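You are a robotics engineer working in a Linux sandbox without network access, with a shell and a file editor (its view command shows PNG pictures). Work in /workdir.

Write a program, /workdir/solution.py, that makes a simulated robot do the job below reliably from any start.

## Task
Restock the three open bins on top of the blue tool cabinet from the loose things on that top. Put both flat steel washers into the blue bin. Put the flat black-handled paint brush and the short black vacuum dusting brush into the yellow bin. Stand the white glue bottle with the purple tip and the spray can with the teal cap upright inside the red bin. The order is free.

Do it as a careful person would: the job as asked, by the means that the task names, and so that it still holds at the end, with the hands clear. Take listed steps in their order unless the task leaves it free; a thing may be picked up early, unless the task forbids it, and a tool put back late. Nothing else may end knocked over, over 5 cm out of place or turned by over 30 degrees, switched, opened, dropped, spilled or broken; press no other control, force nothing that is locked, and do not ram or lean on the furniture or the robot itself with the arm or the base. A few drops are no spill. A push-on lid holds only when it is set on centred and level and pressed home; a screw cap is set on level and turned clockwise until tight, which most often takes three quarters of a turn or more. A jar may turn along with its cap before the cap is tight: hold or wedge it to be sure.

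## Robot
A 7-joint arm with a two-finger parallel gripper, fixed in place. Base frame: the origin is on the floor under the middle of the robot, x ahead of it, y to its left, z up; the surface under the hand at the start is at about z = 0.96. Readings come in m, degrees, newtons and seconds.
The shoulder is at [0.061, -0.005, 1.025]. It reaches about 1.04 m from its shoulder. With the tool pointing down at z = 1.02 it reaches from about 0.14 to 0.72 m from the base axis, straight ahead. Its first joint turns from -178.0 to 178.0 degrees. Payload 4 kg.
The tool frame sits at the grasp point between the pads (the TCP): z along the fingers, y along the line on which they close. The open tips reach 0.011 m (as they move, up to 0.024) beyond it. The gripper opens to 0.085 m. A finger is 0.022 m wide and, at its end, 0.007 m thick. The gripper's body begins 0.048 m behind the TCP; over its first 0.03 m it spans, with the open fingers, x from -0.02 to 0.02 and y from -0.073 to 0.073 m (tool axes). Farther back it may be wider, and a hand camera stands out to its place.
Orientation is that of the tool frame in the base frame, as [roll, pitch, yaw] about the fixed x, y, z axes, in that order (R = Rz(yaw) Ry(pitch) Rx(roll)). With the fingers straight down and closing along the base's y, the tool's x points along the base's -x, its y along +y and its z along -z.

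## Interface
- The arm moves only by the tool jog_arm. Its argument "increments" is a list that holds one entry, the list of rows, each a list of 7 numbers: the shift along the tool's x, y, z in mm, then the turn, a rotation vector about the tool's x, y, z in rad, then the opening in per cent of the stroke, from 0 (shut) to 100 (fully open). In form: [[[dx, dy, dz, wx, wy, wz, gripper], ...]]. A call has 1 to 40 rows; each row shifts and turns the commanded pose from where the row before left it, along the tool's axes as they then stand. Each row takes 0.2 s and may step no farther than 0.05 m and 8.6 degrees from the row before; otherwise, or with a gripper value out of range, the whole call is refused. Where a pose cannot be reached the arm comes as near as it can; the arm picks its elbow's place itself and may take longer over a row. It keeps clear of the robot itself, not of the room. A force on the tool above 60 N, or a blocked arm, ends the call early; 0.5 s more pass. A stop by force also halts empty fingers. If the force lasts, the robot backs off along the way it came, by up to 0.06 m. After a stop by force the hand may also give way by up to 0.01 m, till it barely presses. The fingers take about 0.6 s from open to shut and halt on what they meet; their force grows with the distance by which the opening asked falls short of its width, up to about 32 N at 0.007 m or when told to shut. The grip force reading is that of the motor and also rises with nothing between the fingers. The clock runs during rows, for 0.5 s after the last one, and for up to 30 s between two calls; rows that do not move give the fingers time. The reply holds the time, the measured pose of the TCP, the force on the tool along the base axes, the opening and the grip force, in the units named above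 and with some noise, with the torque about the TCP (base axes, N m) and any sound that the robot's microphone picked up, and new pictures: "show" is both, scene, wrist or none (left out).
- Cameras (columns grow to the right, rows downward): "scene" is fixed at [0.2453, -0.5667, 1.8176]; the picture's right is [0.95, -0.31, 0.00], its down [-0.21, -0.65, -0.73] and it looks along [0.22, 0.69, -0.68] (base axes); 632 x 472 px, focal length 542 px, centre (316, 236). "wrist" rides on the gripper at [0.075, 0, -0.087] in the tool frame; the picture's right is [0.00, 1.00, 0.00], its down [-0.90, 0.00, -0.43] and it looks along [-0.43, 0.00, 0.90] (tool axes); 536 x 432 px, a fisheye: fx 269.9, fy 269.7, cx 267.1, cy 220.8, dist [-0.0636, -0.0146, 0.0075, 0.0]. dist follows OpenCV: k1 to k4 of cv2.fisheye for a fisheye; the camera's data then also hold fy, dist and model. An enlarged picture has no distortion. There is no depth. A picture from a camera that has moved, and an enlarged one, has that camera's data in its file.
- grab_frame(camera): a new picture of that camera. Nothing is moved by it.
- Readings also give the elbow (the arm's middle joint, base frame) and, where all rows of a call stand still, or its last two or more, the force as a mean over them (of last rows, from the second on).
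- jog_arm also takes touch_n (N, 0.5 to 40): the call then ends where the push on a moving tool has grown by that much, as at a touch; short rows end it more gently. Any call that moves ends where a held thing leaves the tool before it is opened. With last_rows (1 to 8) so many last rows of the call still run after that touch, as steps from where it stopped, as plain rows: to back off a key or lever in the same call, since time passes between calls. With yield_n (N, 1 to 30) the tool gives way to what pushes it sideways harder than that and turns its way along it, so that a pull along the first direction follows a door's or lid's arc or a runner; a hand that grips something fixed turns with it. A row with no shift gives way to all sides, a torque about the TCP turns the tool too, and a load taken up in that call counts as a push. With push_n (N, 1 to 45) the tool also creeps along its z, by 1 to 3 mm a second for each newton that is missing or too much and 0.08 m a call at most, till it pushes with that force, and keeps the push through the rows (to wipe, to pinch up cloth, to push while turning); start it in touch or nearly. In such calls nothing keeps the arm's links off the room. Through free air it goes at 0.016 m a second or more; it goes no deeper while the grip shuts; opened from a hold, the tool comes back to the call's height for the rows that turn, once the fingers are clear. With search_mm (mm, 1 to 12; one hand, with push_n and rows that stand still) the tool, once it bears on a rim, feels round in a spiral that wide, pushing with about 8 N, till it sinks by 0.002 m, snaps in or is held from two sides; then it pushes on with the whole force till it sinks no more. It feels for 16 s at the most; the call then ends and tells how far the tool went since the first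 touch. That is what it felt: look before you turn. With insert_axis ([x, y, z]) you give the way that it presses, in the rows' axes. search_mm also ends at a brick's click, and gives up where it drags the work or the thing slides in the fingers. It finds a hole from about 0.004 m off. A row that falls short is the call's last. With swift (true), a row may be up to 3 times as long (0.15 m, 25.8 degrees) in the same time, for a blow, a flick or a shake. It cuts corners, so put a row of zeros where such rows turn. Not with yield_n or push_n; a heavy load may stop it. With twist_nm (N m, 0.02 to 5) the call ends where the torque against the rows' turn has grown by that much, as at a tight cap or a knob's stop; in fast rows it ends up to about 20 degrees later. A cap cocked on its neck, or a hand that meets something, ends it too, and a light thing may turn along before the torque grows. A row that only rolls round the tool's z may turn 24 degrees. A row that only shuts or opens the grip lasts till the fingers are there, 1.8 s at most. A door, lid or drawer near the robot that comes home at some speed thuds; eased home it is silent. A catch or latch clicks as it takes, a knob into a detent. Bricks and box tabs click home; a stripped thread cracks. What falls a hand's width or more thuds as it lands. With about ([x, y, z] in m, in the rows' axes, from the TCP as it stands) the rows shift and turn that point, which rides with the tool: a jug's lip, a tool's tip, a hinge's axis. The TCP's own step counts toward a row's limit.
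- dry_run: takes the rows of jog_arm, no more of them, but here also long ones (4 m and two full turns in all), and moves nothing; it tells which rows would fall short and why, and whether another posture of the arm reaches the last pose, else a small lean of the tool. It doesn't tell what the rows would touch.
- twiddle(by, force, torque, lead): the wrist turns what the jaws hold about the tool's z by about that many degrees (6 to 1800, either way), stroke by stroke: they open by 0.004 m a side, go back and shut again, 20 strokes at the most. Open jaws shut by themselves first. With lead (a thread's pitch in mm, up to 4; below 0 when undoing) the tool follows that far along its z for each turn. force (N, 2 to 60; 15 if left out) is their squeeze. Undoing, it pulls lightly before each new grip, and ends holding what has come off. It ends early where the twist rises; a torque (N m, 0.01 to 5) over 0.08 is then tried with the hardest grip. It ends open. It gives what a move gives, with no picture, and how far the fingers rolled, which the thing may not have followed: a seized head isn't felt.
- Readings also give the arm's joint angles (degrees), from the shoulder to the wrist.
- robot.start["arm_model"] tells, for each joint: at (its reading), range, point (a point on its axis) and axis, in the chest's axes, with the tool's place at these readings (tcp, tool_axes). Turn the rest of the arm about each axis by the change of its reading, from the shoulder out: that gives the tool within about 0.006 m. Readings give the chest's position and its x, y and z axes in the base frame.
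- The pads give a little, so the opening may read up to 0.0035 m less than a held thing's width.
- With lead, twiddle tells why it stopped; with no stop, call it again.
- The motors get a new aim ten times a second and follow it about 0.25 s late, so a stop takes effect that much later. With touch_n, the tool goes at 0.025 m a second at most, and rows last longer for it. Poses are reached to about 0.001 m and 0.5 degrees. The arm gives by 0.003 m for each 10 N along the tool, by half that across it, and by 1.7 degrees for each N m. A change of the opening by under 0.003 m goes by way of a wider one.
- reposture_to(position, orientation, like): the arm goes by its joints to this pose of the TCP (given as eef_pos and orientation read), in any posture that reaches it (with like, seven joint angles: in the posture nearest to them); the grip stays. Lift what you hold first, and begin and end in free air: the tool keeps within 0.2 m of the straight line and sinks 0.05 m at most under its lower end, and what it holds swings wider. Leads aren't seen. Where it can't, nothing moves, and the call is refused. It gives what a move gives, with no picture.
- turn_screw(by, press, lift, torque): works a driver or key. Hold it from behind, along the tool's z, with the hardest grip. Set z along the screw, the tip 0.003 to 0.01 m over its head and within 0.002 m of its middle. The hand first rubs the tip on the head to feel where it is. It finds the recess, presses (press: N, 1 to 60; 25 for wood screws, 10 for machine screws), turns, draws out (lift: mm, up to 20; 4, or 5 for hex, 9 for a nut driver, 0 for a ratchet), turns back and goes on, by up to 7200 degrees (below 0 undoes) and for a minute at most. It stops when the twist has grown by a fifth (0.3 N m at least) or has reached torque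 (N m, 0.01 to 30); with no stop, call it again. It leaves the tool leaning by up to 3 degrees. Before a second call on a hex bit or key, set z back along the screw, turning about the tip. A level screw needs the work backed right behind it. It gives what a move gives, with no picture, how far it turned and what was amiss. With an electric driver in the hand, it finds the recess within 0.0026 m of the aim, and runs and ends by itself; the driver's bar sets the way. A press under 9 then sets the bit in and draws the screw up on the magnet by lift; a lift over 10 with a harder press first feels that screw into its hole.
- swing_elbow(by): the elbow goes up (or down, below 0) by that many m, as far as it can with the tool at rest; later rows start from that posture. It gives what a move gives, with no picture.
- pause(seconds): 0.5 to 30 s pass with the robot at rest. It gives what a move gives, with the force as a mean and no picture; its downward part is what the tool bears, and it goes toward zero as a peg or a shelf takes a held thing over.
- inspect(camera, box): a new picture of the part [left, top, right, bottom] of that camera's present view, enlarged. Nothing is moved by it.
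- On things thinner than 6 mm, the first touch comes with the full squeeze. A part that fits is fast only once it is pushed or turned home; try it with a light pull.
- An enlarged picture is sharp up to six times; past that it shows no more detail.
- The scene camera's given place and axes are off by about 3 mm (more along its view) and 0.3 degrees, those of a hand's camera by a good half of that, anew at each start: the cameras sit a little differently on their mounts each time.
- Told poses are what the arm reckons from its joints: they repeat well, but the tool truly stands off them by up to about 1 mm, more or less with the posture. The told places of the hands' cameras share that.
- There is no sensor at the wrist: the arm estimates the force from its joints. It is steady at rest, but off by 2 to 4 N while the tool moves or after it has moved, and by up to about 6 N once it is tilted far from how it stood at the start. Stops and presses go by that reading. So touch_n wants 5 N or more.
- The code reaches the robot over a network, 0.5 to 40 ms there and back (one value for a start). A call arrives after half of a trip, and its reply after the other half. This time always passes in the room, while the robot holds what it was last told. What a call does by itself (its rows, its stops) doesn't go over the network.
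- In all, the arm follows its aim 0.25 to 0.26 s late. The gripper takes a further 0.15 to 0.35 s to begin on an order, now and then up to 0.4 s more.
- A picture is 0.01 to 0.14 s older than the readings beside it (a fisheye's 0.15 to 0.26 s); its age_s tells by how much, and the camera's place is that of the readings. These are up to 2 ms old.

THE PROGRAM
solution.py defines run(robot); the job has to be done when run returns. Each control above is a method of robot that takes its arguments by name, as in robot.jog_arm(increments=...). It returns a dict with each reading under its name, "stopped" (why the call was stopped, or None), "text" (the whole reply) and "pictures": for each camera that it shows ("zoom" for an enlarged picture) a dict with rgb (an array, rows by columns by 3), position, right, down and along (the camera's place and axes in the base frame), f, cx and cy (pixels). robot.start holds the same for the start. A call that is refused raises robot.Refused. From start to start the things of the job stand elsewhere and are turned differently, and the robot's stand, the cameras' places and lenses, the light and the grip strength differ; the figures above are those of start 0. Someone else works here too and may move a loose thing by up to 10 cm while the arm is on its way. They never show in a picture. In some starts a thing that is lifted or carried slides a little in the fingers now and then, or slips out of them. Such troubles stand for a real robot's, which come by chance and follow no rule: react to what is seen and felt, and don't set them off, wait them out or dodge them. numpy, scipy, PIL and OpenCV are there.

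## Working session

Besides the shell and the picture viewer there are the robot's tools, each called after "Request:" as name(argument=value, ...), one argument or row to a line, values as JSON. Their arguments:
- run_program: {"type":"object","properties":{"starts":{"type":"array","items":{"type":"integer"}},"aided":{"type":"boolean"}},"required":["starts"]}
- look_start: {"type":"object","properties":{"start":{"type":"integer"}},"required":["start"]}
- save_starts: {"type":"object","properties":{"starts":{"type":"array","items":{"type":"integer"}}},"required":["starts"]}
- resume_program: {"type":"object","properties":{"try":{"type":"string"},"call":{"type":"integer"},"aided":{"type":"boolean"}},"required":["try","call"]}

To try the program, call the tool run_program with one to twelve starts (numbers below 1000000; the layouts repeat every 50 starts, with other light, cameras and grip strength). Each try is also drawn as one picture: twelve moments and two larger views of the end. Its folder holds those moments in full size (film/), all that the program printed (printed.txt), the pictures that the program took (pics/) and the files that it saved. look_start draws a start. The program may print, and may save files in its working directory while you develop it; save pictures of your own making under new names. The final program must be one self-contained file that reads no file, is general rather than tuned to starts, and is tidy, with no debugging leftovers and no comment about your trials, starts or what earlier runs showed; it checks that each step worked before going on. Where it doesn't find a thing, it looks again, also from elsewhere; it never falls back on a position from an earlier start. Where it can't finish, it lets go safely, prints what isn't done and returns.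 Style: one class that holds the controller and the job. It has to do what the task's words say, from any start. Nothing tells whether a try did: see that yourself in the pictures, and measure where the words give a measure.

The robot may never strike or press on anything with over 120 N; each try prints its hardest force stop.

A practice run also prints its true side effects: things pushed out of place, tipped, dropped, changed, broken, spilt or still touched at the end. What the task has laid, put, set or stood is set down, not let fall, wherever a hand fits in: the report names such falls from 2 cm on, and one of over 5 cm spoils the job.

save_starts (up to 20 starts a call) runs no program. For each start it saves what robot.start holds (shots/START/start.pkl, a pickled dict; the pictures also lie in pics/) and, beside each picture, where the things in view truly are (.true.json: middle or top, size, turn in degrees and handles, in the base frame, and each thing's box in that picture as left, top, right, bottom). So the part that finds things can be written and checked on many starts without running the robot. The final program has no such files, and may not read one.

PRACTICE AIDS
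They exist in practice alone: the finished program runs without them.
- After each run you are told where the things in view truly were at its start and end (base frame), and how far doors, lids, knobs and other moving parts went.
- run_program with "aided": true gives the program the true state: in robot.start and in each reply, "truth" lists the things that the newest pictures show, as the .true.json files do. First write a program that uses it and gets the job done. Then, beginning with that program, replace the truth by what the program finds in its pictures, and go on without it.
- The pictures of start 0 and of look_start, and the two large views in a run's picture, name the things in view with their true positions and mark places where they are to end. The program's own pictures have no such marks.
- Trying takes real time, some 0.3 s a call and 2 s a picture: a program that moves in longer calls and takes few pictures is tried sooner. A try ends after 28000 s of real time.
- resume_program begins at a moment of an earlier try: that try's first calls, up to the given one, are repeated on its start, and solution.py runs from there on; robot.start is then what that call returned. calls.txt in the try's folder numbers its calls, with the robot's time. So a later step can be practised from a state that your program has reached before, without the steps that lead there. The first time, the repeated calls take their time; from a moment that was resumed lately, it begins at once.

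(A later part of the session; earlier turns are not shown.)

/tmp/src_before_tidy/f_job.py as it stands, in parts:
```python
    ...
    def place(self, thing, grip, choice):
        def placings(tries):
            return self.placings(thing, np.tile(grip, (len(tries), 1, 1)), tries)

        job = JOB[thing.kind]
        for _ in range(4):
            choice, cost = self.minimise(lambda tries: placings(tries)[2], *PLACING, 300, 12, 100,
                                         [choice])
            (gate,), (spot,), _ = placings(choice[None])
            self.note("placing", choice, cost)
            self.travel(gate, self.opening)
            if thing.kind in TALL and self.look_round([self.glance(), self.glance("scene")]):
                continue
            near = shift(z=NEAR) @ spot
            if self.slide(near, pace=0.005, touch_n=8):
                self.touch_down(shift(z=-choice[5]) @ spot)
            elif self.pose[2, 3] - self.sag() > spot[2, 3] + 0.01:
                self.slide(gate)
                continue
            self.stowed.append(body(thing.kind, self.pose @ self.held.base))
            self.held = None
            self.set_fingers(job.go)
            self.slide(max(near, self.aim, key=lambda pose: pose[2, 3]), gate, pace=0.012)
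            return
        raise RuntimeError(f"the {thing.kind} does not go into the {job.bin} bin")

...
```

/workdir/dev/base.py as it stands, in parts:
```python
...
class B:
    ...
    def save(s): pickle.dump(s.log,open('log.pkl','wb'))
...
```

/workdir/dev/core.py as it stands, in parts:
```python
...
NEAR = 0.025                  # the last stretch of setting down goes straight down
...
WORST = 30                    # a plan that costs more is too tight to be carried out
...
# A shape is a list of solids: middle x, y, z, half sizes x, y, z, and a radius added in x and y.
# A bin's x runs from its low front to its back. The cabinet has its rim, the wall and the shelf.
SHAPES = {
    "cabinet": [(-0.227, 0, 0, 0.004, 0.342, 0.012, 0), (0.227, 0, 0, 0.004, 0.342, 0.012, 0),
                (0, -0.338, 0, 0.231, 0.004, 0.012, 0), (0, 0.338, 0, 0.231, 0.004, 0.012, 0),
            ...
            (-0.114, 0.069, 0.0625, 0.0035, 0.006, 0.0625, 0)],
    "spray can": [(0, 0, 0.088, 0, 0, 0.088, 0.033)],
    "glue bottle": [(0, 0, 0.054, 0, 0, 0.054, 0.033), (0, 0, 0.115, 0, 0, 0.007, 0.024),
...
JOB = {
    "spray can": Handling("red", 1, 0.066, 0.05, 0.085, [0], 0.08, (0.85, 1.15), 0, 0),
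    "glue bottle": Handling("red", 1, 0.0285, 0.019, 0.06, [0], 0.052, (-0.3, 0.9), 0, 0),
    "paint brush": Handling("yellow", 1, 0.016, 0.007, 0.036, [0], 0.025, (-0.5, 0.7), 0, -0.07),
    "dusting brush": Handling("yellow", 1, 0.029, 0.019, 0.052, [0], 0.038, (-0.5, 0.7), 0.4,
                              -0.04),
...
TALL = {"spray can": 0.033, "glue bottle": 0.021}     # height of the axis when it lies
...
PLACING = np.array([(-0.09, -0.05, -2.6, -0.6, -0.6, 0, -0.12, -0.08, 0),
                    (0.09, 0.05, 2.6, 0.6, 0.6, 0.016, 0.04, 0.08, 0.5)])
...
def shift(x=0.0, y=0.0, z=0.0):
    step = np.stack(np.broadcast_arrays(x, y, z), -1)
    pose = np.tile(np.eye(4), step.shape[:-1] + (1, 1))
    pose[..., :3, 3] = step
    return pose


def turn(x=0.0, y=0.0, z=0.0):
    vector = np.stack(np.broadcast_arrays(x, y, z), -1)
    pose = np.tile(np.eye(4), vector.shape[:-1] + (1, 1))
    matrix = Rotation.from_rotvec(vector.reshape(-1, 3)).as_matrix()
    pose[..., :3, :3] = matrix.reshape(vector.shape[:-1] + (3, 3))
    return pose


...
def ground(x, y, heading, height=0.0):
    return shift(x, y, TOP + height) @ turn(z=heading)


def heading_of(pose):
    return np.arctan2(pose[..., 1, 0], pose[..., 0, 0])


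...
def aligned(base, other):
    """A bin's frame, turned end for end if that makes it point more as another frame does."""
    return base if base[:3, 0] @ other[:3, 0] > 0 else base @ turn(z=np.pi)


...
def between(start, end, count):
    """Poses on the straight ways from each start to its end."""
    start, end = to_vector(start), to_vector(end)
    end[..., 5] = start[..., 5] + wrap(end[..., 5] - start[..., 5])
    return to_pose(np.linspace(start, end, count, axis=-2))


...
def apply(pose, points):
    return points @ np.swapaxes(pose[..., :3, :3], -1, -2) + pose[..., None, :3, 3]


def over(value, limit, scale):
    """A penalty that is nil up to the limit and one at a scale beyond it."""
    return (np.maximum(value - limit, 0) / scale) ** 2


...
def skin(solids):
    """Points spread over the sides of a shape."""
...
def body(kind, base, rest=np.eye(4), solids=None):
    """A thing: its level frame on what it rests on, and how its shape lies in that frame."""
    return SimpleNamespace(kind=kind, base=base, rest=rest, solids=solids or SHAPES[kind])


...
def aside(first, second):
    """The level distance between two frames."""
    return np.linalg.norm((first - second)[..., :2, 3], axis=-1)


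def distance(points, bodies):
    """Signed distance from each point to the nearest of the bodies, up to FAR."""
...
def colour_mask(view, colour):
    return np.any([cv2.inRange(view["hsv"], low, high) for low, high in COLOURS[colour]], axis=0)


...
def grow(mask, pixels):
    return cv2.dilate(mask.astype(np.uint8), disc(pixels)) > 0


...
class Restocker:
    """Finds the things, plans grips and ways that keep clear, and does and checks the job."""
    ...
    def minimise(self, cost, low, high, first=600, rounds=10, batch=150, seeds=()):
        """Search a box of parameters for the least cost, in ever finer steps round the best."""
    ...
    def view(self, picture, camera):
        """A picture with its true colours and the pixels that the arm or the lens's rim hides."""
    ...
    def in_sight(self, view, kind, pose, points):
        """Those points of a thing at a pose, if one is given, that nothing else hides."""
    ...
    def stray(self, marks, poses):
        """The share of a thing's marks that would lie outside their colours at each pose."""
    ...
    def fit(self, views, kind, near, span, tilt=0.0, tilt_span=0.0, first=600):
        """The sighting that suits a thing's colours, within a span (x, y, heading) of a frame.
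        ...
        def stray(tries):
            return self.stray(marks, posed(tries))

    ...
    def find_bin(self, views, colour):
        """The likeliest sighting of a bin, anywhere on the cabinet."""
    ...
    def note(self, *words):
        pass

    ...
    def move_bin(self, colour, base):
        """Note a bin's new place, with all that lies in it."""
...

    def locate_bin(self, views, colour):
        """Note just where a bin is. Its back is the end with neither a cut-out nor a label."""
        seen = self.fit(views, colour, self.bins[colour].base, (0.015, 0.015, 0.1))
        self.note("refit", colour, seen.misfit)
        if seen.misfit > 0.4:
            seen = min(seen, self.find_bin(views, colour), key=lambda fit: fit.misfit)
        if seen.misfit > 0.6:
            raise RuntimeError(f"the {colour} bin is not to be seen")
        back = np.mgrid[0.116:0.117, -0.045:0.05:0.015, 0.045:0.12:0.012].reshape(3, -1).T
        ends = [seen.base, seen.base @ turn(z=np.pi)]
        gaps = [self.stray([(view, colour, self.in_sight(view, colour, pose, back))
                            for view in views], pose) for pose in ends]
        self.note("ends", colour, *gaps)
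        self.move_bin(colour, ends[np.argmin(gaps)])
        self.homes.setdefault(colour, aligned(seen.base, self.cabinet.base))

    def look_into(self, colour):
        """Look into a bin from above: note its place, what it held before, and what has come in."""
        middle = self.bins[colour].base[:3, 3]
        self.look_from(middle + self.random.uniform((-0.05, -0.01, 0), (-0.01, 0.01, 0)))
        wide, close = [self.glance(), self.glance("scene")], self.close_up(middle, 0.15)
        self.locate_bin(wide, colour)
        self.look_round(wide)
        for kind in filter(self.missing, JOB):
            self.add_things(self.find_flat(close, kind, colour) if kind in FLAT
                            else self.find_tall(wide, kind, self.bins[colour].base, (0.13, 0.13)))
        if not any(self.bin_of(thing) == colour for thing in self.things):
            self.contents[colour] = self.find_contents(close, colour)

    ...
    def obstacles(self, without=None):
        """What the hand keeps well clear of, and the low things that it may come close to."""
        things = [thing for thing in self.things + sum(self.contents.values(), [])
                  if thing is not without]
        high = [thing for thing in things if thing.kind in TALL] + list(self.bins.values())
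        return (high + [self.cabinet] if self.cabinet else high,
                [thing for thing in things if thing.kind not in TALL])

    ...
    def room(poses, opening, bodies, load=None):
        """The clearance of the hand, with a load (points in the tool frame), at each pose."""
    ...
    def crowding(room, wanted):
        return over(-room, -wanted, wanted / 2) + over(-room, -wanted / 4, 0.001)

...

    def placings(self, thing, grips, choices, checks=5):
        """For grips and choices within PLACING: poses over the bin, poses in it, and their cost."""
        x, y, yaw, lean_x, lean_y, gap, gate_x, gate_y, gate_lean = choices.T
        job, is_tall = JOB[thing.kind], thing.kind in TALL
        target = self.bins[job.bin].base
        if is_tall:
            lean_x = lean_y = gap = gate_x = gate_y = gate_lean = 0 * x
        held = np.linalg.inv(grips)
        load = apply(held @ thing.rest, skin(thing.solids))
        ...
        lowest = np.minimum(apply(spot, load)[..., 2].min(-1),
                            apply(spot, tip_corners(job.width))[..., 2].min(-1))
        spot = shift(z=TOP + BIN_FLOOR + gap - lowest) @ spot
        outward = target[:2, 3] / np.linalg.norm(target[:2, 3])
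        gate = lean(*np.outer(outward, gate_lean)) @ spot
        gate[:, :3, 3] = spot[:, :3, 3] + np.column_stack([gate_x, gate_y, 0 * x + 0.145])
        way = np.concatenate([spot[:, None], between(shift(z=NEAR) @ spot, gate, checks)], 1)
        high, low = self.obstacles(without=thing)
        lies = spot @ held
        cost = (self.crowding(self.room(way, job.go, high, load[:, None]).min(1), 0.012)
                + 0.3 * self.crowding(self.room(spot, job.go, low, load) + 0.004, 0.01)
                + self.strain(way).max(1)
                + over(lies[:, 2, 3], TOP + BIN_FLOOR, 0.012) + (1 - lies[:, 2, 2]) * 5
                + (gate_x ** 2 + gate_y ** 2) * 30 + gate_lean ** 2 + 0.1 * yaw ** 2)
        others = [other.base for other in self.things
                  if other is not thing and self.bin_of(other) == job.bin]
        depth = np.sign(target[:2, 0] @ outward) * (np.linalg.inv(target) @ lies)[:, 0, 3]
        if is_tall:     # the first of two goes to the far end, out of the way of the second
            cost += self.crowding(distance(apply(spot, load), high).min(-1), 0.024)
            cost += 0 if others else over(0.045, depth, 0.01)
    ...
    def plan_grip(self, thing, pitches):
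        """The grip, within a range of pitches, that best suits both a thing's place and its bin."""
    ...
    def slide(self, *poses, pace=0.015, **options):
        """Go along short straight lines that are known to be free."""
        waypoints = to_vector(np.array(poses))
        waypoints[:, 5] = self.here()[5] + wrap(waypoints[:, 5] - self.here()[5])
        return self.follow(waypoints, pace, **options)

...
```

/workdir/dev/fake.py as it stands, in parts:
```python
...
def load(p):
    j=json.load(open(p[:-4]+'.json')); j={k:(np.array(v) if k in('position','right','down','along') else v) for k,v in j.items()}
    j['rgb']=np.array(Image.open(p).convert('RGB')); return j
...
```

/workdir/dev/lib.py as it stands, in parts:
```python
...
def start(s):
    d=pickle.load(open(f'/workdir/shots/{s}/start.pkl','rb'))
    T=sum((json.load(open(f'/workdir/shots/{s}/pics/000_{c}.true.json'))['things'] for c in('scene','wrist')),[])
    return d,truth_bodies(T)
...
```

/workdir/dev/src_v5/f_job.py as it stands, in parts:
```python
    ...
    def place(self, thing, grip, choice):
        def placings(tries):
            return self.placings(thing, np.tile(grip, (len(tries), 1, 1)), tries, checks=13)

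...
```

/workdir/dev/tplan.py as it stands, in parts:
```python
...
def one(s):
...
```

View /workdir/dev/v.png

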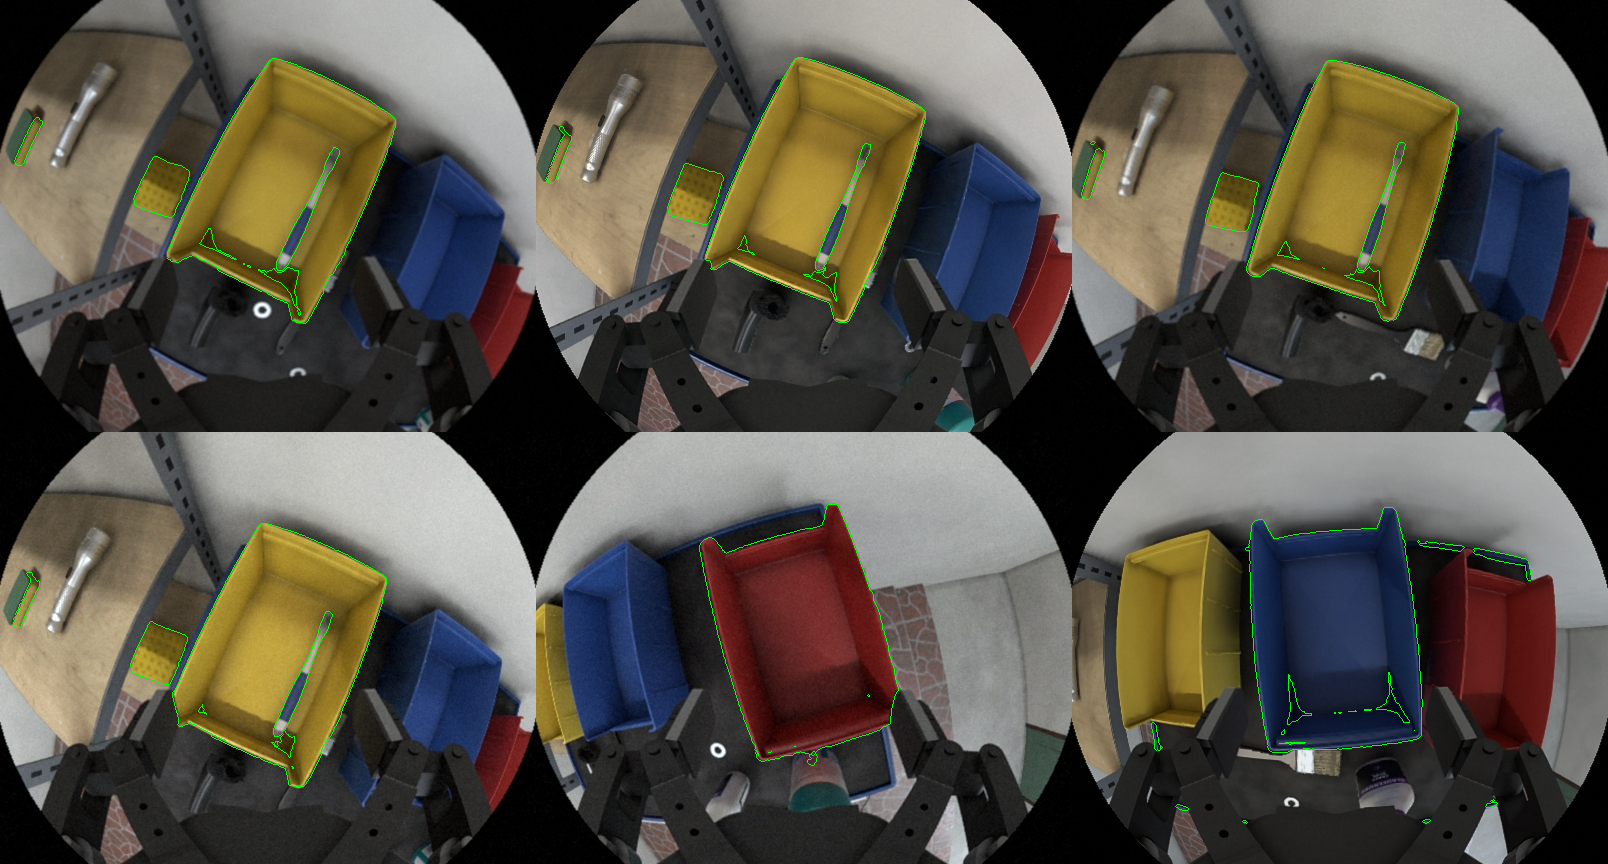

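```bash
cd /workdir && python3 - <<'E'
import glob,re,collections
n=collections.Counter()
for f in sorted(glob.glob('runs/0*/notes.txt')):
    if int(f[5:8])<30: continue
    H=collections.defaultdict(list); last=None
    for l in open(f):
        m=re.search(r'ends (\w+) (\S+) (\S+)',l)
        if m: last=(m.group(2),m.group(3))
        m=re.search(r'BIN (\w+) \[.*\] (\S+)',l)
        if m: H[m.group(1)].append((abs(float(m.group(2)))>90,last))
    for c,h in H.items():
        n[c,'looks']+=len(h); n[c,'runs']+=1
        if len({x[0] for x in h})>1: n[c,'flips']+=1; print(f,c,[(int(a),)+b for a,b in h][:8])
print(n)
E
ls runs/*/log.pkl | wc -l; du -sh runs; df -h /workdir | tail -1
```

```text
runs/030_start127/notes.txt red [(0, '0.003', '0.337'), (1, '0.001', '0.363'), (1, '0.041', '0.33')]
runs/030_start129/notes.txt red [(0, '0.001', '0.19'), (0, '0.001', '0.176'), (1, '0.329', '0.205')]
runs/031_start174/notes.txt red [(0, '0.001', '0.118'), (1, '0.2', '0.14'), (0, '0.15', '0.001')]
runs/031_start191/notes.txt red [(0, '0.001', '0.141'), (1, '0.259', '0.141'), (0, '0.142', '0.002')]
runs/032_start175/notes.txt red [(0, '0.001', '0.145'), (0, '0.001', '0.155'), (1, '0.199', '0.151'), (0, '0.137', '0.001'), (0, '0.001', '0.157')]
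runs/032_start176/notes.txt red [(0, '0.001', '0.17'), (1, '0.193', '0.139'), (0, '0.135', '0.001')]
runs/032_start179/notes.txt red [(0, '0.001', '0.15'), (1, '0.173', '0.105'), (0, '0.144', '0.001')]
runs/032_start181/notes.txt red [(0, '0.001', '0.197'), (1, '0.222', '0.203'), (0, '0.265', '0.002'), (0, '0.002', '0.19')]
runs/032_start183/notes.txt red [(0, '0.001', '0.091'), (1, '0.195', '0.098'), (0, '0.108', '0.001'), (0, '0.002', '0.146'), (0, '0.001', '0.122'), (0, '0.002', '0.182'), (0, '0.002', '0.129'), (0, '0.002', '0.151')]
runs/032_start185/notes.txt red [(0, '0.001', '0.194'), (0, '0.001', '0.195'), (1, '0.316', '0.156'), (0, '0.182', '0.002'), (0, '0.002', '0.158')]
runs/033_start187/notes.txt red [(0, '0.001', '0.176'), (1, '0.217', '0.167'), (0, '0.138', '0.001'), (0, '0.001', '0.168')]
runs/033_start192/notes.txt red [(0, '0.001', '0.135'), (1, '0.19', '0.14'), (0, '0.123', '0.001'), (0, '0.001', '0.141'), (0, '0.001', '0.148'), (0, '0.002', '0.151')]
runs/033_start193/notes.txt red [(0, '0.001', '0.144'), (1, '0.339', '0.14'), (0, '0.102', '0.002'), (0, '0.002', '0.149')]
runs/033_start194/notes.txt red [(0, '0.001', '0.203'), (1, '0.2', '0.184'), (0, '0.17', '0.002')]
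runs/033_start196/notes.txt red [(0, '0.011', '0.16'), (1, '0.305', '0.168'), (0, '0.188', '0.002')]
runs/033_start199/notes.txt red [(0, '0.001', '0.137'), (1, '0.226', '0.137'), (0, '0.124', '0.002')]
runs/035_start199/notes.txt red [(0, '0.001', '0.134'), (1, '0.253', '0.138'), (0, '0.13', '0.002'), (0, '0.002', '0.147'), (0, '0.002', '0.125'), (0, '0.002', '0.138'), (0, '0.002', '0.148'), (0, '0.002', '0.154')]
runs/036_start194/notes.txt red [(0, '0.001', '0.228'), (1, '0.22', '0.176'), (0, '0.168', '0.002'), (0, '0.002', '0.162'), (0, '0.002', '0.169')]
runs/036_start199/notes.txt red [(0, '0.001', '0.142'), (0, '0.001', '0.142'), (1, '0.272', '0.155'), (0, '0.133', '0.002')]
runs/037_start200/notes.txt red [(0, '0.001', '0.141'), (1, '0.185', '0.139'), (0, '0.144', '0.001')]
runs/037_start201/notes.txt red [(0, '0.001', '0.137'), (1, '0.196', '0.149'), (0, '0.145', '0.001')]
runs/037_start202/notes.txt red [(0, '0.016', '0.158'), (1, '0.206', '0.161'), (0, '0.39', '0.002')]
runs/037_start206/notes.txt red [(0, '0.001', '0.16'), (1, '0.173', '0.15'), (0, '0.217', '0.001')]
runs/037_start208/notes.txt red [(0, '0.001', '0.173'), (1, '0.169', '0.145'), (0, '0.001', '0.15'), (0, '0.001', '0.145'), (0, '0.001', '0.149'), (0, '0.001', '0.151'), (0, '0.001', '0.151'), (0, '0.001', '0.169')]
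runs/040_start215/notes.txt red [(0, '0.001', '0.137'), (1, '0.178', '0.163'), (0, '0.123', '0.001'), (0, '0.001', '0.144'), (0, '0.001', '0.157'), (0, '0.001', '0.156'), (0, '0.001', '0.156'), (0, '0.001', '0.159')]
runs/041_start219/notes.txt red [(0, '0.003', '0.269'), (1, '0.298', '0.168'), (0, '0.177', '0.002'), (0, '0.002', '0.205'), (0, '0.002', '0.22')]
runs/041_start243/notes.txt red [(0, '0.001', '0.133'), (1, '0.145', '0.119'), (0, '0.107', '0.001'), (0, '0.001', '0.141')]
runs/041_start247/notes.txt red [(0, '0.001', '0.15'), (1, '0.159', '0.157'), (0, '0.134', '0.001'), (0, '0.001', '0.144')]
runs/047_start1093/notes.txt red [(0, '0.001', '0.148'), (1, '0.342', '0.162'), (0, '0.126', '0.002')]
runs/049_start2002/notes.txt red [(0, '0.001', '0.161'), (0, '0.001', '0.163'), (1, '0.24', '0.145'), (0, '0.126', '0.001'), (0, '0.002', '0.161'), (0, '0.001', '0.164'), (0, '0.002', '0.161')]
runs/052_start2002/notes.txt red [(0, '0.001', '0.171'), (1, '0.281', '0.165'), (0, '0.166', '0.002')]
runs/052_start208/notes.txt red [(0, '0.001', '0.163'), (1, '0.243', '0.147'), (0, '0.144', '0.001'), (0, '0.001', '0.137')]
runs/052_start210/notes.txt red [(0, '0.001', '0.196'), (1, '0.199', '0.186'), (0, '0.113', '0.001'), (0, '0.001', '0.191')]
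runs/052_start319/notes.txt red [(0, '0.001', '0.241'), (1, '0.356', '0.18'), (0, '0.296', '0.002')]
runs/053_start198/notes.txt red [(1, '0.012', '0.138'), (1, '0.016', '0.43'), (1, '0.011', '0.121'), (1, '0.011', '0.121'), (0, '0.011', '0.121'), (1, '0.009', '0.149'), (1, '0.001', '0.131'), (1, '0.018', '0.09')]
runs/053_start2000/notes.txt red [(0, '0.001', '0.137'), (1, '0.233', '0.129'), (0, '0.165', '0.001'), (0, '0.165', '0.001'), (0, '0.165', '0.001'), (0, '0.002', '0.118'), (0, '0.001', '0.112'), (0, '0.001', '0.147')]
runs/053_start2001/notes.txt red [(0, '0.001', '0.191'), (1, '0.267', '0.191'), (0, '0.235', '0.001'), (0, '0.235', '0.001'), (0, '0.235', '0.001'), (0, '0.003', '0.158'), (0, '0.004', '0.135'), (0, '0.001', '0.177')]
runs/061_start2015/notes.txt red [(0, '0.004', '0.197'), (1, '0.304', '0.18'), (0, '0.084', '0.023'), (0, '0.011', '0.195')]
runs/061_start2019/notes.txt red [(0, '0.001', '0.214'), (1, '0.313', '0.186'), (0, '0.166', '0.001'), (0, '0.001', '0.218')]
runs/061_start2029/notes.txt red [(0, '0.001', '0.16'), (1, '0.196', '0.162'), (0, '0.178', '0.001'), (0, '0.001', '0.172'), (0, '0.002', '0.191')]
runs/062_start2029/notes.txt red [(0, '0.001', '0.164'), (1, '0.237', '0.157'), (0, '0.161', '0.002'), (0, '0.002', '0.144'), (0, '0.002', '0.173')]
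runs/062_start2035/notes.txt red [(0, '0.001', '0.181'), (0, '0.001', '0.172'), (1, '0.285', '0.168')]
Counter({('red', 'looks'): 528, ('yellow', 'looks'): 491, ('blue', 'looks'): 483, ('red', 'runs'): 115, ('blue', 'runs'): 115, ('yellow', 'runs'): 115, ('red', 'flips'): 42})
177
29G	runs
/dev/vda        252G   31G   51G  38% /
```

```bash
cd /workdir/dev && cat > mklooks.py <<'E'
import os; os.environ['OMP_NUM_THREADS']=os.environ['OPENBLAS_NUM_THREADS']='1'
from lib import *
import re
os.makedirs('looks',exist_ok=True); n=0
for f in sorted(glob.glob('/workdir/runs/0*/notes.txt')):
    d=f[:-10]; no=int(d.split('/')[-1][:3])
    if no<32 or no==53 or not os.path.exists(d+'/log.pkl') or not os.path.exists(d+'/pics/000_scene.json'): continue
    st,L=pickle.load(open(d+'/log.pkl','rb'))
    tall={}; call=0; kind=None; looks=[]; pend=None
    for l in open(f):
        m=re.match(r'#(\d+)',l)
        if m: call=int(m.group(1))
        m=re.search(r'ADD (spray can|glue bottle) \[(\S+), (\S+),',l)
        if m: tall[m.group(1)]=(float(m.group(2)),float(m.group(3)))
        m=re.search(r'\] plan ([a-z ]+) \[',l)
        if m: kind=m.group(1)
        if '] placing' in l: tall.pop(kind,None)
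        m=re.search(r'refit (\w+)',l)
        if m: pend=(m.group(1),call,dict(tall))
        m=re.search(r'BIN (\w+) \[(\S+), (\S+)\] (\S+)',l)
        if m and pend:
            c,k,t=pend; pend=None
            rd=[r for _,_,r in L[:k] if 'eef_pos' in r][-1]; rd={a:b for a,b in rd.items() if a not in('pictures','truth')}
            looks.append(dict(colour=c,tall=t,reading=rd,pose=(float(m.group(2)),float(m.group(3)),np.radians(float(m.group(4)))),wrist=L[k-3][2]['pictures']['wrist'],scene=L[k-2][2]['pictures']['scene']))
    if len(looks)<3: continue
    looks=looks[:10]; n+=len(looks)
    pickle.dump((st,looks),open('looks/'+d.split('/')[-1]+'.pkl','wb'))
print(n)
E
time python3 mklooks.py
cat > tends3.py <<'E'
import os; os.environ['OMP_NUM_THREADS']=os.environ['OPENBLAS_NUM_THREADS']='1'
from lib import *
LAY=pickle.load(open('/workdir/dev/lay.pkl','rb'))
out=[]
back = np.mgrid[0.116:0.117, -0.045:0.05:0.015, 0.045:0.12:0.012].reshape(3, -1).T
rng=np.random.default_rng(1)
for f in sorted(glob.glob('looks/*.pkl'))[int(sys.argv[1])::2]:
    st,looks=pickle.load(open(f,'rb')); R=Restocker(types.SimpleNamespace(start=st))
    R.cabinet=body('cabinet',LAY[int(f[:-4].split('start')[-1])%50][0].base)
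    R.bins={l['colour']:body('bin',ground(*l['pose'])) for l in looks[:3]}
    for i,l in enumerate(looks):
        c=l['colour']; R.reading=l['reading']; R.things=[body(k,ground(*p,0)) for k,p in l['tall'].items()]
        views=[R.view(l[x],x) for x in('wrist','scene')]
        T=aligned(ground(*l['pose']),R.bins[c].base); R.bins[c].base=T
        near=T@shift(*rng.uniform(-1,1,2)*(0.012,0.004)); ends=[]
        for e in (near,near@turn(z=np.pi)):
            s=R.fit(views,c,e,(0.015,0.015,0.1))
            g=[R.stray([(v,c,R.in_sight(v,c,p,back)) for v in vs],p) for p in (s.base,s.base@turn(z=np.pi)) for vs in (views,views[:1],views[1:])]
            ends.append((s.misfit,*g,(np.linalg.inv(T)@s.base)[0,3]))
        out.append((f,i,c,np.array(ends)))
pickle.dump(out,open(f'ends3_{sys.argv[1]}.pkl','wb'))
E
time (python3 tends3.py 0 & python3 tends3.py 1; wait)
```

```text
882
real	0m14.154s
user	0m3.865s
sys	0m5.661s

real	0m57.858s
user	1m47.768s
sys	0m2.102s
```

```bash
cd /workdir/dev && cat > an.py <<'E'
import pickle,numpy as np
np.set_printoptions(linewidth=200,suppress=True)
O=sum((pickle.load(open(f'ends3_{i}.pkl','rb')) for i in (0,1)),[])
E=np.array([o[3] for o in O]); first=np.array([o[1]<3 for o in O])
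m,g,gw,gs,h,hw,hs,dx=np.moveaxis(E,-1,0)
rules={'m':m,'m+cap':m+np.minimum(g,.07),'m+gw':m+gw,'m+capw':m+np.minimum(gw,.1),'m+cap(g)-cap(h)':m+np.minimum(g,.1)-np.minimum(h,.1),'m-h':m-np.minimum(h,.15),'m+.5(g-h)':m+.5*(g-h),'m+cap15':m+np.minimum(g,.15)-np.minimum(h,.15),'m+.5g-h':m+.5*np.minimum(g,.15)-np.minimum(h,.15)}
for k,v in rules.items():
    d=v[:,1]-v[:,0]; print(f'{k:18}',np.sort(d[first])[:6].round(3),np.median(d[first]).round(2),'|',np.sort(d[~first])[:8].round(3))
v=rules['m+cap15']; d=v[:,1]-v[:,0]
for i in np.argsort(d)[:8]: print(O[i][:3],'\n',E[i].round(3))
E
python3 an.py
```

```text
m                  [-0.269 -0.234 -0.192 -0.17  -0.161 -0.141] 0.16 | [-0.246 -0.243 -0.234 -0.23  -0.225 -0.207 -0.203 -0.201]
m+cap              [-0.234 -0.214 -0.192 -0.114 -0.106 -0.087] 0.22 | [-0.246 -0.234 -0.23  -0.225 -0.203 -0.201 -0.199 -0.176]
m+gw               [-0.487 -0.416 -0.279 -0.17  -0.161 -0.141] 0.39 | [-0.567 -0.47  -0.453 -0.452 -0.431 -0.419 -0.415 -0.413]
m+capw             [-0.333 -0.291 -0.279 -0.17  -0.161 -0.141] 0.25 | [-0.345 -0.332 -0.329 -0.324 -0.302 -0.3   -0.298 -0.245]
m+cap(g)-cap(h)    [-0.234 -0.192 -0.184 -0.084 -0.076 -0.057] 0.35 | [-0.246 -0.234 -0.23  -0.225 -0.203 -0.201 -0.199 -0.146]
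m-h                [-0.269 -0.234 -0.182 -0.17  -0.161 -0.141] 0.3 | [-0.246 -0.243 -0.234 -0.23  -0.225 -0.207 -0.203 -0.201]
m+.5(g-h)          [-0.183 -0.114 -0.05  -0.029  0.006  0.025] 0.31 | [-0.223 -0.158 -0.153 -0.125 -0.108 -0.107 -0.095 -0.087]
m+cap15            [-0.234 -0.182 -0.134 -0.034 -0.026 -0.007] 0.42 | [-0.246 -0.234 -0.23  -0.225 -0.203 -0.201 -0.199 -0.096]
m+.5g-h            [-0.234 -0.201 -0.182 -0.102 -0.093 -0.074] 0.36 | [-0.246 -0.234 -0.23  -0.225 -0.203 -0.201 -0.199 -0.169]
('looks/041_start321.pkl', 6, 'yellow') 
 [[ 0.441  0.22   0.323  0.08   0.295  0.001  0.631  0.001]
 [ 0.195  0.3    0.001  0.634  0.19   0.276  0.073 -0.001]]
('looks/032_start178.pkl', 2, 'yellow') 
 [[ 0.478  0.217  0.254  0.079  0.338  0.001  0.998 -0.001]
 [ 0.244  0.338  0.001  0.998  0.219  0.257  0.079 -0.001]]
('looks/034_start176.pkl', 5, 'yellow') 
 [[ 0.387  0.166  0.221  0.103  0.253  0.001  0.505 -0.001]
 [ 0.153  0.25   0.001  0.499  0.185  0.254  0.105  0.   ]]
('looks/041_start321.pkl', 5, 'yellow') 
 [[ 0.395  0.172  0.241  0.075  0.298  0.001  0.637 -0.001]
 [ 0.165  0.294  0.001  0.637  0.176  0.248  0.076 -0.001]]
('looks/032_start178.pkl', 6, 'yellow') 
 [[ 0.433  0.175  0.207  0.058  0.338  0.001  0.998 -0.004]
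 [ 0.208  0.329  0.001  0.998  0.231  0.278  0.073 -0.002]]
('looks/034_start176.pkl', 8, 'yellow') 
 [[ 0.414  0.166  0.217  0.104  0.251  0.001  0.501 -0.   ]
 [ 0.211  0.253  0.001  0.505  0.181  0.247  0.102  0.001]]
('looks/039_start216.pkl', 8, 'yellow') 
 [[ 0.37   0.156  0.212  0.073  0.176  0.001  0.381 -0.004]
 [ 0.169  0.171  0.001  0.369  0.234  0.331  0.089  0.   ]]
('looks/047_start1020.pkl', 5, 'yellow') 
 [[ 0.386  0.176  0.255  0.07   0.29   0.001  0.613 -0.   ]
 [ 0.187  0.289  0.001  0.611  0.178  0.258  0.071 -0.   ]]
```

```bash
cd /workdir/dev && cat > an.py <<'E'
import pickle,numpy as np
np.set_printoptions(linewidth=200,suppress=True)
O=sum((pickle.load(open(f'ends3_{i}.pkl','rb')) for i in (0,1)),[])
E=np.array([o[3] for o in O]); first=np.array([o[1]<3 for o in O])
bad={f for f in {o[0] for o in O} if abs(pickle.load(open(f,'rb'))[1][2]['pose'][2])>1.5}; print(len({o[0] for o in O}),bad)
for i,o in enumerate(O):
    if o[0] in bad and o[2]=='yellow': E[i]=E[i,::-1]
m,g,gw,gs,h,hw,hs,dx=np.moveaxis(E,-1,0)
mn=np.minimum
rules={'m':m,'m+cap':m+mn(g,.07),'m+gw':m+gw,'m+capw':m+mn(gw,.1),'m+cap(gw)-cap(hw)':m+mn(gw,.1)-mn(hw,.1),'m-hw':m-mn(hw,.15),'m+.5(gw-hw)':m+.5*(gw-hw),'m+cap15':m+mn(gw,.15)-mn(hw,.15),'m+.5gw':m+.5*gw,'m+.3gw':m+.3*gw}
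for k,v in rules.items():
    d=v[:,1]-v[:,0]; print(f'{k:18}',np.sort(d[first])[:6].round(3),np.median(d[first]).round(2),'|',np.sort(d[~first])[:8].round(3))
v=rules['m+capw']; d=v[:,1]-v[:,0]
for i in np.argsort(d)[:6]: print(O[i][:3],'\n',E[i].round(3))
E
python3 an.py; python3 - <<'E'
import sys; sys.path.insert(0,'/workdir/dev')
from lib import *
from PIL import Image
ims=[]
for f,i in (('032_start178',2),('041_start321',6),('047_start1020',5),('061_start2015',3)):
    st,looks=pickle.load(open(f'/workdir/dev/looks/{f}.pkl','rb')); R=Restocker(types.SimpleNamespace(start=st)); l=looks[i]; R.reading=l['reading']
    cam='scene' if i!=3 else 'wrist'; v=R.view(l[cam],cam); im=v['rgb'].copy(); m=colour_mask(v,l['colour']); im[grow(m,1)&~m]=(0,255,0); im[grow(v['hidden'],1)&~v['hidden']]=(255,0,255); ims.append(cv2.resize(im,(632,472)))
Image.fromarray(np.vstack([np.hstack(ims[:2]),np.hstack(ims[2:])])).save('/workdir/dev/v.png')
E
```

```text
95 {'looks/047_start1020.pkl', 'looks/034_start176.pkl', 'looks/032_start176.pkl', 'looks/032_start178.pkl', 'looks/041_start321.pkl', 'looks/039_start216.pkl'}
m                  [-0.007 -0.006 -0.005  0.002  0.009  0.015] 0.17 | [-0.038 -0.007 -0.004 -0.002 -0.002 -0.001  0.004  0.005]
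m+cap              [0.035 0.037 0.062 0.064 0.064 0.075] 0.22 | [-0.002  0.006  0.022  0.036  0.038  0.044  0.046  0.052]
m+gw               [-0.007 -0.005  0.002  0.035  0.082  0.096] 0.39 | [-0.415 -0.213 -0.138 -0.123 -0.084 -0.08  -0.065 -0.064]
m+capw             [-0.007 -0.005  0.002  0.035  0.082  0.093] 0.25 | [-0.004  0.009  0.01   0.019  0.02   0.024  0.031  0.038]
m+cap(gw)-cap(hw)  [-0.007 -0.005  0.002  0.035  0.082  0.102] 0.35 | [-0.004  0.009  0.01   0.019  0.02   0.024  0.031  0.048]
m-hw               [-0.007 -0.005  0.002  0.035  0.043  0.059] 0.31 | [-0.038 -0.007 -0.002  0.006  0.019  0.022  0.026  0.027]
m+.5(gw-hw)        [-0.046  0.012  0.012  0.016  0.086  0.119] 0.41 | [-0.232 -0.12  -0.103 -0.027 -0.023 -0.022 -0.019 -0.016]
m+cap15            [-0.007 -0.005  0.002  0.035  0.082  0.11 ] 0.45 | [-0.054 -0.041  0.019  0.02   0.024  0.045  0.06   0.062]
m+.5gw             [-0.007 -0.005  0.002  0.035  0.059  0.062] 0.27 | [-0.16  -0.055 -0.004  0.005  0.01   0.015  0.019  0.02 ]
m+.3gw             [-0.007 -0.005  0.002  0.035  0.042  0.054] 0.23 | [-0.059  0.009  0.012  0.019  0.021  0.039  0.044  0.045]
('looks/037_start203.pkl', 0, 'red') 
 [[ 0.266  0.001  0.001  0.002  0.371  0.378  0.364 -0.013]
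 [ 0.259  0.082  0.001  0.163  0.265  0.34   0.004  0.013]]
('looks/072_start2053.pkl', 0, 'red') 
 [[ 0.243  0.001  0.001  0.001  0.421  0.329  0.513 -0.011]
 [ 0.238  0.139  0.001  0.277  0.171  0.293  0.002  0.012]]
('looks/061_start2015.pkl', 3, 'red') 
 [[0.27  0.298 0.511 0.045 0.169 0.244 0.091 0.   ]
 [0.365 0.022 0.001 0.043 0.217 0.387 0.014 0.013]]
('looks/061_start2018.pkl', 0, 'red') 
 [[ 0.264  0.001  0.001  0.001  0.268  0.267  0.269 -0.004]
 [ 0.266  0.036  0.001  0.075  0.199  0.362  0.005  0.017]]
('looks/033_start193.pkl', 3, 'red') 
 [[ 0.215  0.347  0.322  0.373  0.163  0.282  0.054 -0.   ]
 [ 0.319  0.002  0.005  0.001  0.241  0.193  0.291  0.013]]
('looks/035_start170.pkl', 4, 'red') 
 [[0.285 0.026 0.052 0.001 0.353 0.677 0.325 0.007]
 [0.247 0.16  0.339 0.145 0.178 0.319 0.038 0.019]]
```

View /workdir/dev/v.png

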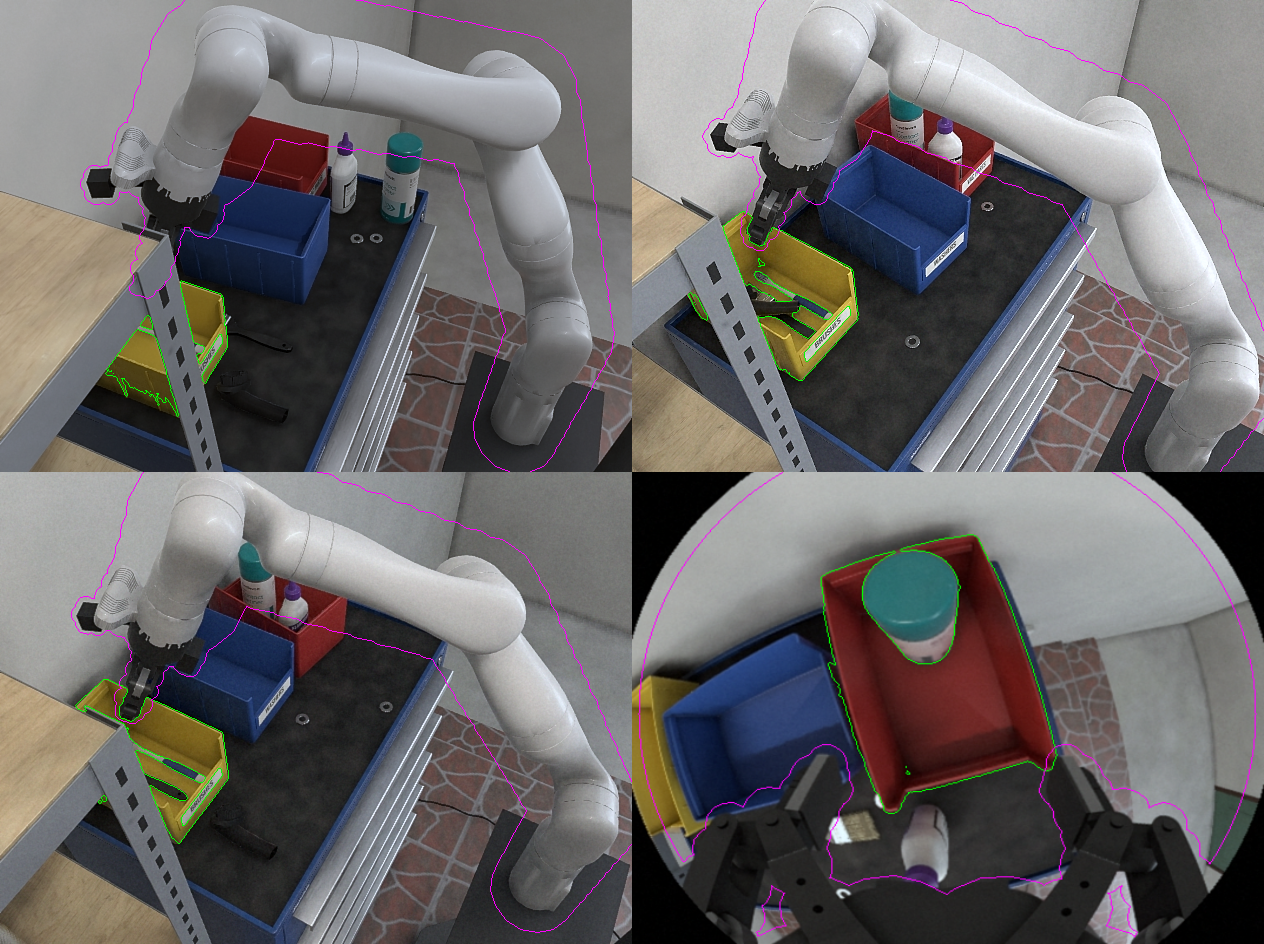

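```bash
cd /workdir && python3 - <<'E'
def sub(f,a,b):
    s=open(f).read(); assert s.count(a)==1,(f,a,s.count(a)); open(f,'w').write(s.replace(a,b))
import glob,re
def where(t): return [f for f in glob.glob('src/*.py') if t in open(f).read()][0]
f=where('def locate_bin'); s=open(f).read()
a=s.index('    def locate_bin'); b=s.index('    def look_into')
s=s[:a]+'''    def locate_bin(self, views, colour):
        """Note just where a bin is. Its back is the end with neither a cut-out nor a label."""
        def doubt(fit):
            marks = [(view, colour, self.in_sight(view, colour, fit.base, back)) for view in views]
            turned_round = colour in self.homes and fit.base[:3, 0] @ known[:3, 0] < 0
            self.note("end", colour, fit.misfit, self.stray(marks, fit.base), turned_round)
            return fit.misfit + min(self.stray(marks, fit.base), 0.07) + 0.06 * turned_round

        def either_way(near):
            return [self.fit(views, colour, near @ turn(z=angle), (0.015, 0.015, 0.1))
                    for angle in (0, np.pi)]

        known = self.bins[colour].base
        back = np.mgrid[0.116:0.117, -0.045:0.05:0.015, 0.045:0.12:0.012].reshape(3, -1).T
        seen = min(either_way(known), key=doubt)
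        near = self.find_bin(views, colour) if seen.misfit > 0.4 else seen
        seen = min(seen, *either_way(near.base), key=doubt)
        self.note("refit", colour, seen.misfit)
        if seen.misfit > 0.6:
            raise RuntimeError(f"the {colour} bin is not to be seen")
        self.move_bin(colour, seen.base)
        self.homes.setdefault(colour, aligned(seen.base, self.cabinet.base))

'''+s[b:]
open(f,'w').write(s)
sub(where('SHAPES = {'),'''# A bin's x runs from its low front to its back. The cabinet has its rim, the wall and the shelf.
''','''# A bin's x runs from its low front to its back. The cabinet has its rim, the wall and the shelf.
# A pit is a bin with walls so thick that a load cannot seem to fit by reaching through one.
''')
sub(where('SHAPES = {'),'''    "spray can": [(0, 0, 0.088,''','''    "pit": [(0, -0.171, 0, 0.1175, 0.1, 0.125, 0), (0, 0.171, 0, 0.1175, 0.1, 0.125, 0),
            (0.206, 0, 0, 0.1, 0.271, 0.125, 0), (-0.2105, 0, 0, 0.1, 0.271, 0.07, 0)],
    "spray can": [(0, 0, 0.088,''')
f=where('def placings(self')
sub(f,'''        lies = spot @ held
''','''        lies, pit = spot @ held, body("pit", target)
''')
sub(f,'''                + 0.3 * self.crowding(self.room(spot, job.go, low, load) + 0.004, 0.01)
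''','''                + over(0, distance(apply(way, load[:, None]), [pit]).min((1, 2)), 0.001)
                + 0.3 * self.crowding(self.room(spot, job.go, low, load) + 0.004, 0.01)
''')
E
grep -n "def place" -A32 src/f_job.py; cat dev/tplan.py
```

```text
126:    def place(self, thing, grip, choice):
127-        def placings(tries):
128-            return self.placings(thing, np.tile(grip, (len(tries), 1, 1)), tries, checks=13)
129-
130-        job = JOB[thing.kind]
131-        for _ in range(4):
132-            choice, _ = self.minimise(lambda tries: placings(tries)[2], *PLACING, 300, 12, 100,
133-                                      [choice])
134-            (gate,), (spot,), _ = placings(choice[None])
135-            near = shift(z=NEAR) @ spot
136-            descent = between(gate, near, 13)
137-            roomy = (self.clearance(descent)[0] > 0.009) & (descent[:, 2, 3] > spot[2, 3] + 0.04)
138-            self.note("placing", choice, _, np.cumprod(roomy[1:]).sum())
139-            if not self.carry(descent[np.cumprod(roomy[1:]).sum()]):
140-                continue
141-            if self.slide(near, pace=0.005, touch_n=8):
142-                self.touch_down(shift(z=-choice[5]) @ spot)
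143-            elif self.pose[2, 3] - self.sag() > spot[2, 3] + 0.01:
144-                self.slide(gate)
145-                continue
146-            self.stowed.append(body(thing.kind, self.pose @ self.held.base))
147-            self.held = None
148-            self.set_fingers(job.go)
149-            self.slide(max(near, self.aim, key=lambda pose: pose[2, 3]), gate, pace=0.012)
150-            return
151-        raise RuntimeError(f"the {thing.kind} does not go into the {job.bin} bin")
152-
153-    def stow(self, thing):
154-        colour = JOB[thing.kind].bin
155-        grip, choice = self.approach(thing)
156-        self.pick(thing, grip)
157-        self.place(thing, grip, choice)
158-        known = len(self.things)
import os; os.environ['OMP_NUM_THREADS']=os.environ['OPENBLAS_NUM_THREADS']='1'
from lib import *
LAY=pickle.load(open('lay.pkl','rb'))
def one(s):
    d,T=start(s); R=Restocker(types.SimpleNamespace(start=d))
    cab,bins,things=LAY[s]
    R.cabinet=body('cabinet',cab.base); R.bins={c:body('bin',b.base) for c,b in bins.items()}; R.things=[body(t.kind,t.base,t.rest) for t in things]
    R.contents['yellow']=[body('other',R.bins['yellow'].base@shift(-0.002,-0.042,0.004),solids=[(0,0,0.006,0.095,0.0075,0.006,0)])]
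    t0=time.time(); out=[]
    for kind in [k for k in JOB if k[0] in os.environ.get("K","sgpdw")]:
        for th in [t for t in R.things if t.kind==kind]:
            th.base0=th.base; N=[]; R.note=lambda *a:N.append(a)
            grip,ch,c=R.plan_grip(th)
            gate,spot,pc=R.placings(th,grip[None],ch[None]); hi,lo=R.obstacles(th)
            r1=R.room(th.base@grip,JOB[kind].come,hi); r2=R.room(np.concatenate([spot,between(shift(z=NEAR)@spot[0],gate[0],20)]),JOB[kind].go,hi,apply(np.linalg.inv(grip)@th.rest,skin(th.solids))).min()
            th.base=spot[0]@np.linalg.inv(grip)
            out.append(f"{kind[0]} c{c:.1f} p{np.degrees(N[-1][2][1]):.0f} y{np.degrees(to_vector(th.base0@grip)[5]):.0f},{np.degrees(to_vector(spot[0])[5]):.0f} r{r1*1000:.0f}/{r2*1000:.0f}"+('' if kind in TALL else f" t{np.degrees(np.arccos(min(1,th.base[2,2]))):.0f} h{(th.base[2,3]-0.964)*1000:.0f}"))
            th.base=ground(*th.base[:2,3],heading_of(th.base),0.004)
    return f"{s} {time.time()-t0:.0f}s "+' | '.join(out)
if __name__=='__main__':
    from multiprocessing import Pool
    for r in Pool(2).imap(one,[int(a) for a in sys.argv[1:]] or range(50)): print(r,flush=True)
```

```bash
cd /workdir && python3 - <<'E'
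def sub(f,a,b):
    s=open(f).read(); assert s.count(a)==1,(f,a,s.count(a)); open(f,'w').write(s.replace(a,b))
f='src/f_job.py'
sub(f,'''            choice, _ = self.minimise(lambda tries: placings(tries)[2], *PLACING, 300, 12, 100,
                                      [choice])
''','''            choice, cost = self.minimise(lambda tries: placings(tries)[2], *PLACING, 300, 12, 100,
                                         [choice])
            if cost > WORST:
                break
''')
sub(f,'''                self.slide(gate)
                continue
''','''                self.slide(gate)
                break
''')
sub(f,'''    def place(self, thing, grip, choice):
''','''    def place(self, thing, grip, choice):
        """Set the load down in its bin, and plan anew if something is moved meanwhile."""
''')
E
cd dev; cat > tplan2.py <<'E'
import os; os.environ['OMP_NUM_THREADS']=os.environ['OPENBLAS_NUM_THREADS']='1'
from lib import *
LAY=pickle.load(open('lay.pkl','rb'))
def one(s):
    d,T=start(s); R=Restocker(types.SimpleNamespace(start=d))
    cab,bins,things=LAY[s]
    R.cabinet=body('cabinet',cab.base); R.bins={c:body('bin',b.base) for c,b in bins.items()}; R.things=[body(t.kind,t.base,t.rest) for t in things]
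    R.contents['yellow']=[body('other',R.bins['yellow'].base@shift(-0.002,-0.042,0.004),solids=[(0,0,0.02,0.095,0.01,0.02,0)])]
    t0=time.time(); out=[]
    for kind in JOB:
        for th in [t for t in R.things if t.kind==kind]:
            grip,ch,c=R.plan_grip(th,JOB[kind].pitch)
            pl=lambda tr:R.placings(th,np.tile(grip,(len(tr),1,1)),tr,checks=13)
            ch,c2=R.minimise(lambda tr:pl(tr)[2],*PLACING,300,12,100,[ch])
            gate,spot,pc=pl(ch[None]); hi,lo=R.obstacles(th)
            r2=R.room(np.concatenate([spot,between(shift(z=NEAR)@spot[0],gate[0],80)]),JOB[kind].go,hi,apply(np.linalg.inv(grip)@th.rest,skin(th.solids))).min()
            th.base=spot[0]@np.linalg.inv(grip)
            out.append(f"{kind[0]} {c:.1f}/{c2:.1f} r{r2*1000:.0f}"+('' if kind in TALL else f" h{(th.base[2,3]-0.964)*1000:.0f}"))
            th.base=ground(*th.base[:2,3],heading_of(th.base),0.004)
    return f"{s} {time.time()-t0:.0f}s "+' | '.join(out)
if __name__=='__main__':
    from multiprocessing import Pool
    for r in Pool(2).imap(one,[int(a) for a in sys.argv[1:]] or range(50)): print(r,flush=True)
E
cat > tends4.py <<'E'
import os; os.environ['OMP_NUM_THREADS']=os.environ['OPENBLAS_NUM_THREADS']='1'
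from lib import *
LAY=pickle.load(open('/workdir/dev/lay.pkl','rb'))
rng=np.random.default_rng(1); n=0; D=[]
for f in sorted(glob.glob('looks/*.pkl'))[int(sys.argv[1])::2]:
    st,looks=pickle.load(open(f,'rb')); R=Restocker(types.SimpleNamespace(start=st)); lay=LAY[int(f[:-4].split('start')[-1])%50]
    R.cabinet=body('cabinet',lay[0].base)
    ref={l['colour']:ground(*l['pose']) for l in looks[:3]}; ref['yellow']=aligned(ref['yellow'],np.eye(4))
    R.bins={c:body('bin',b@shift(*rng.uniform(-1,1,2)*(0.02,0.005))@turn(z=np.pi*rng.integers(2))) for c,b in ref.items()}
    for i,l in enumerate(looks):
        c=l['colour']; R.reading=l['reading']; R.things=[body(k,ground(*p,0)) for k,p in l['tall'].items()]
        R.locate_bin([R.view(l[x],x) for x in('wrist','scene')],c); n+=1; b=R.bins[c].base
        if c!='red' and i<3: D.append(aside(b,lay[1][c].base))
        if b[:3,0]@ref[c][:3,0]<0 or aside(b,ground(*l['pose']))>0.012: print(f,i,c,b[:2,3].round(3),heading_of(b).round(2),np.round(l['pose'],3))
print(n,np.percentile(D,[50,90,99,100]).round(4))
E
time (python3 tends4.py 0 & (sleep 2; python3 tends4.py 1); wait)
```

```text
looks/032_start182.pkl 1 blue [0.734 0.042] 1.37 [ 0.739  0.065 -1.775]
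looks/032_start182.pkl 7 blue [0.734 0.042] 1.37 [ 0.739  0.066 -1.776]
looks/032_start182.pkl 8 blue [0.734 0.042] 1.38 [ 0.739  0.066 -1.763]
looks/037_start203.pkl 0 red [ 0.683 -0.174] 0.03 [ 0.696 -0.175 -3.105]
looks/039_start216.pkl 5 yellow [0.656 0.302] -0.0 [0.669 0.301 3.137]
looks/061_start2019.pkl 0 red [ 0.637 -0.139] -0.0 [ 0.654 -0.139 -0.009]
443 [0.0017 0.0031 0.0054 0.0239]
looks/061_start2018.pkl 0 red [ 0.643 -0.164] -0.03 [ 0.66  -0.164  3.116]
439 [0.0018 0.0033 0.0054 0.0144]
real	1m17.660s
user	2m24.266s
sys	0m1.063s
```

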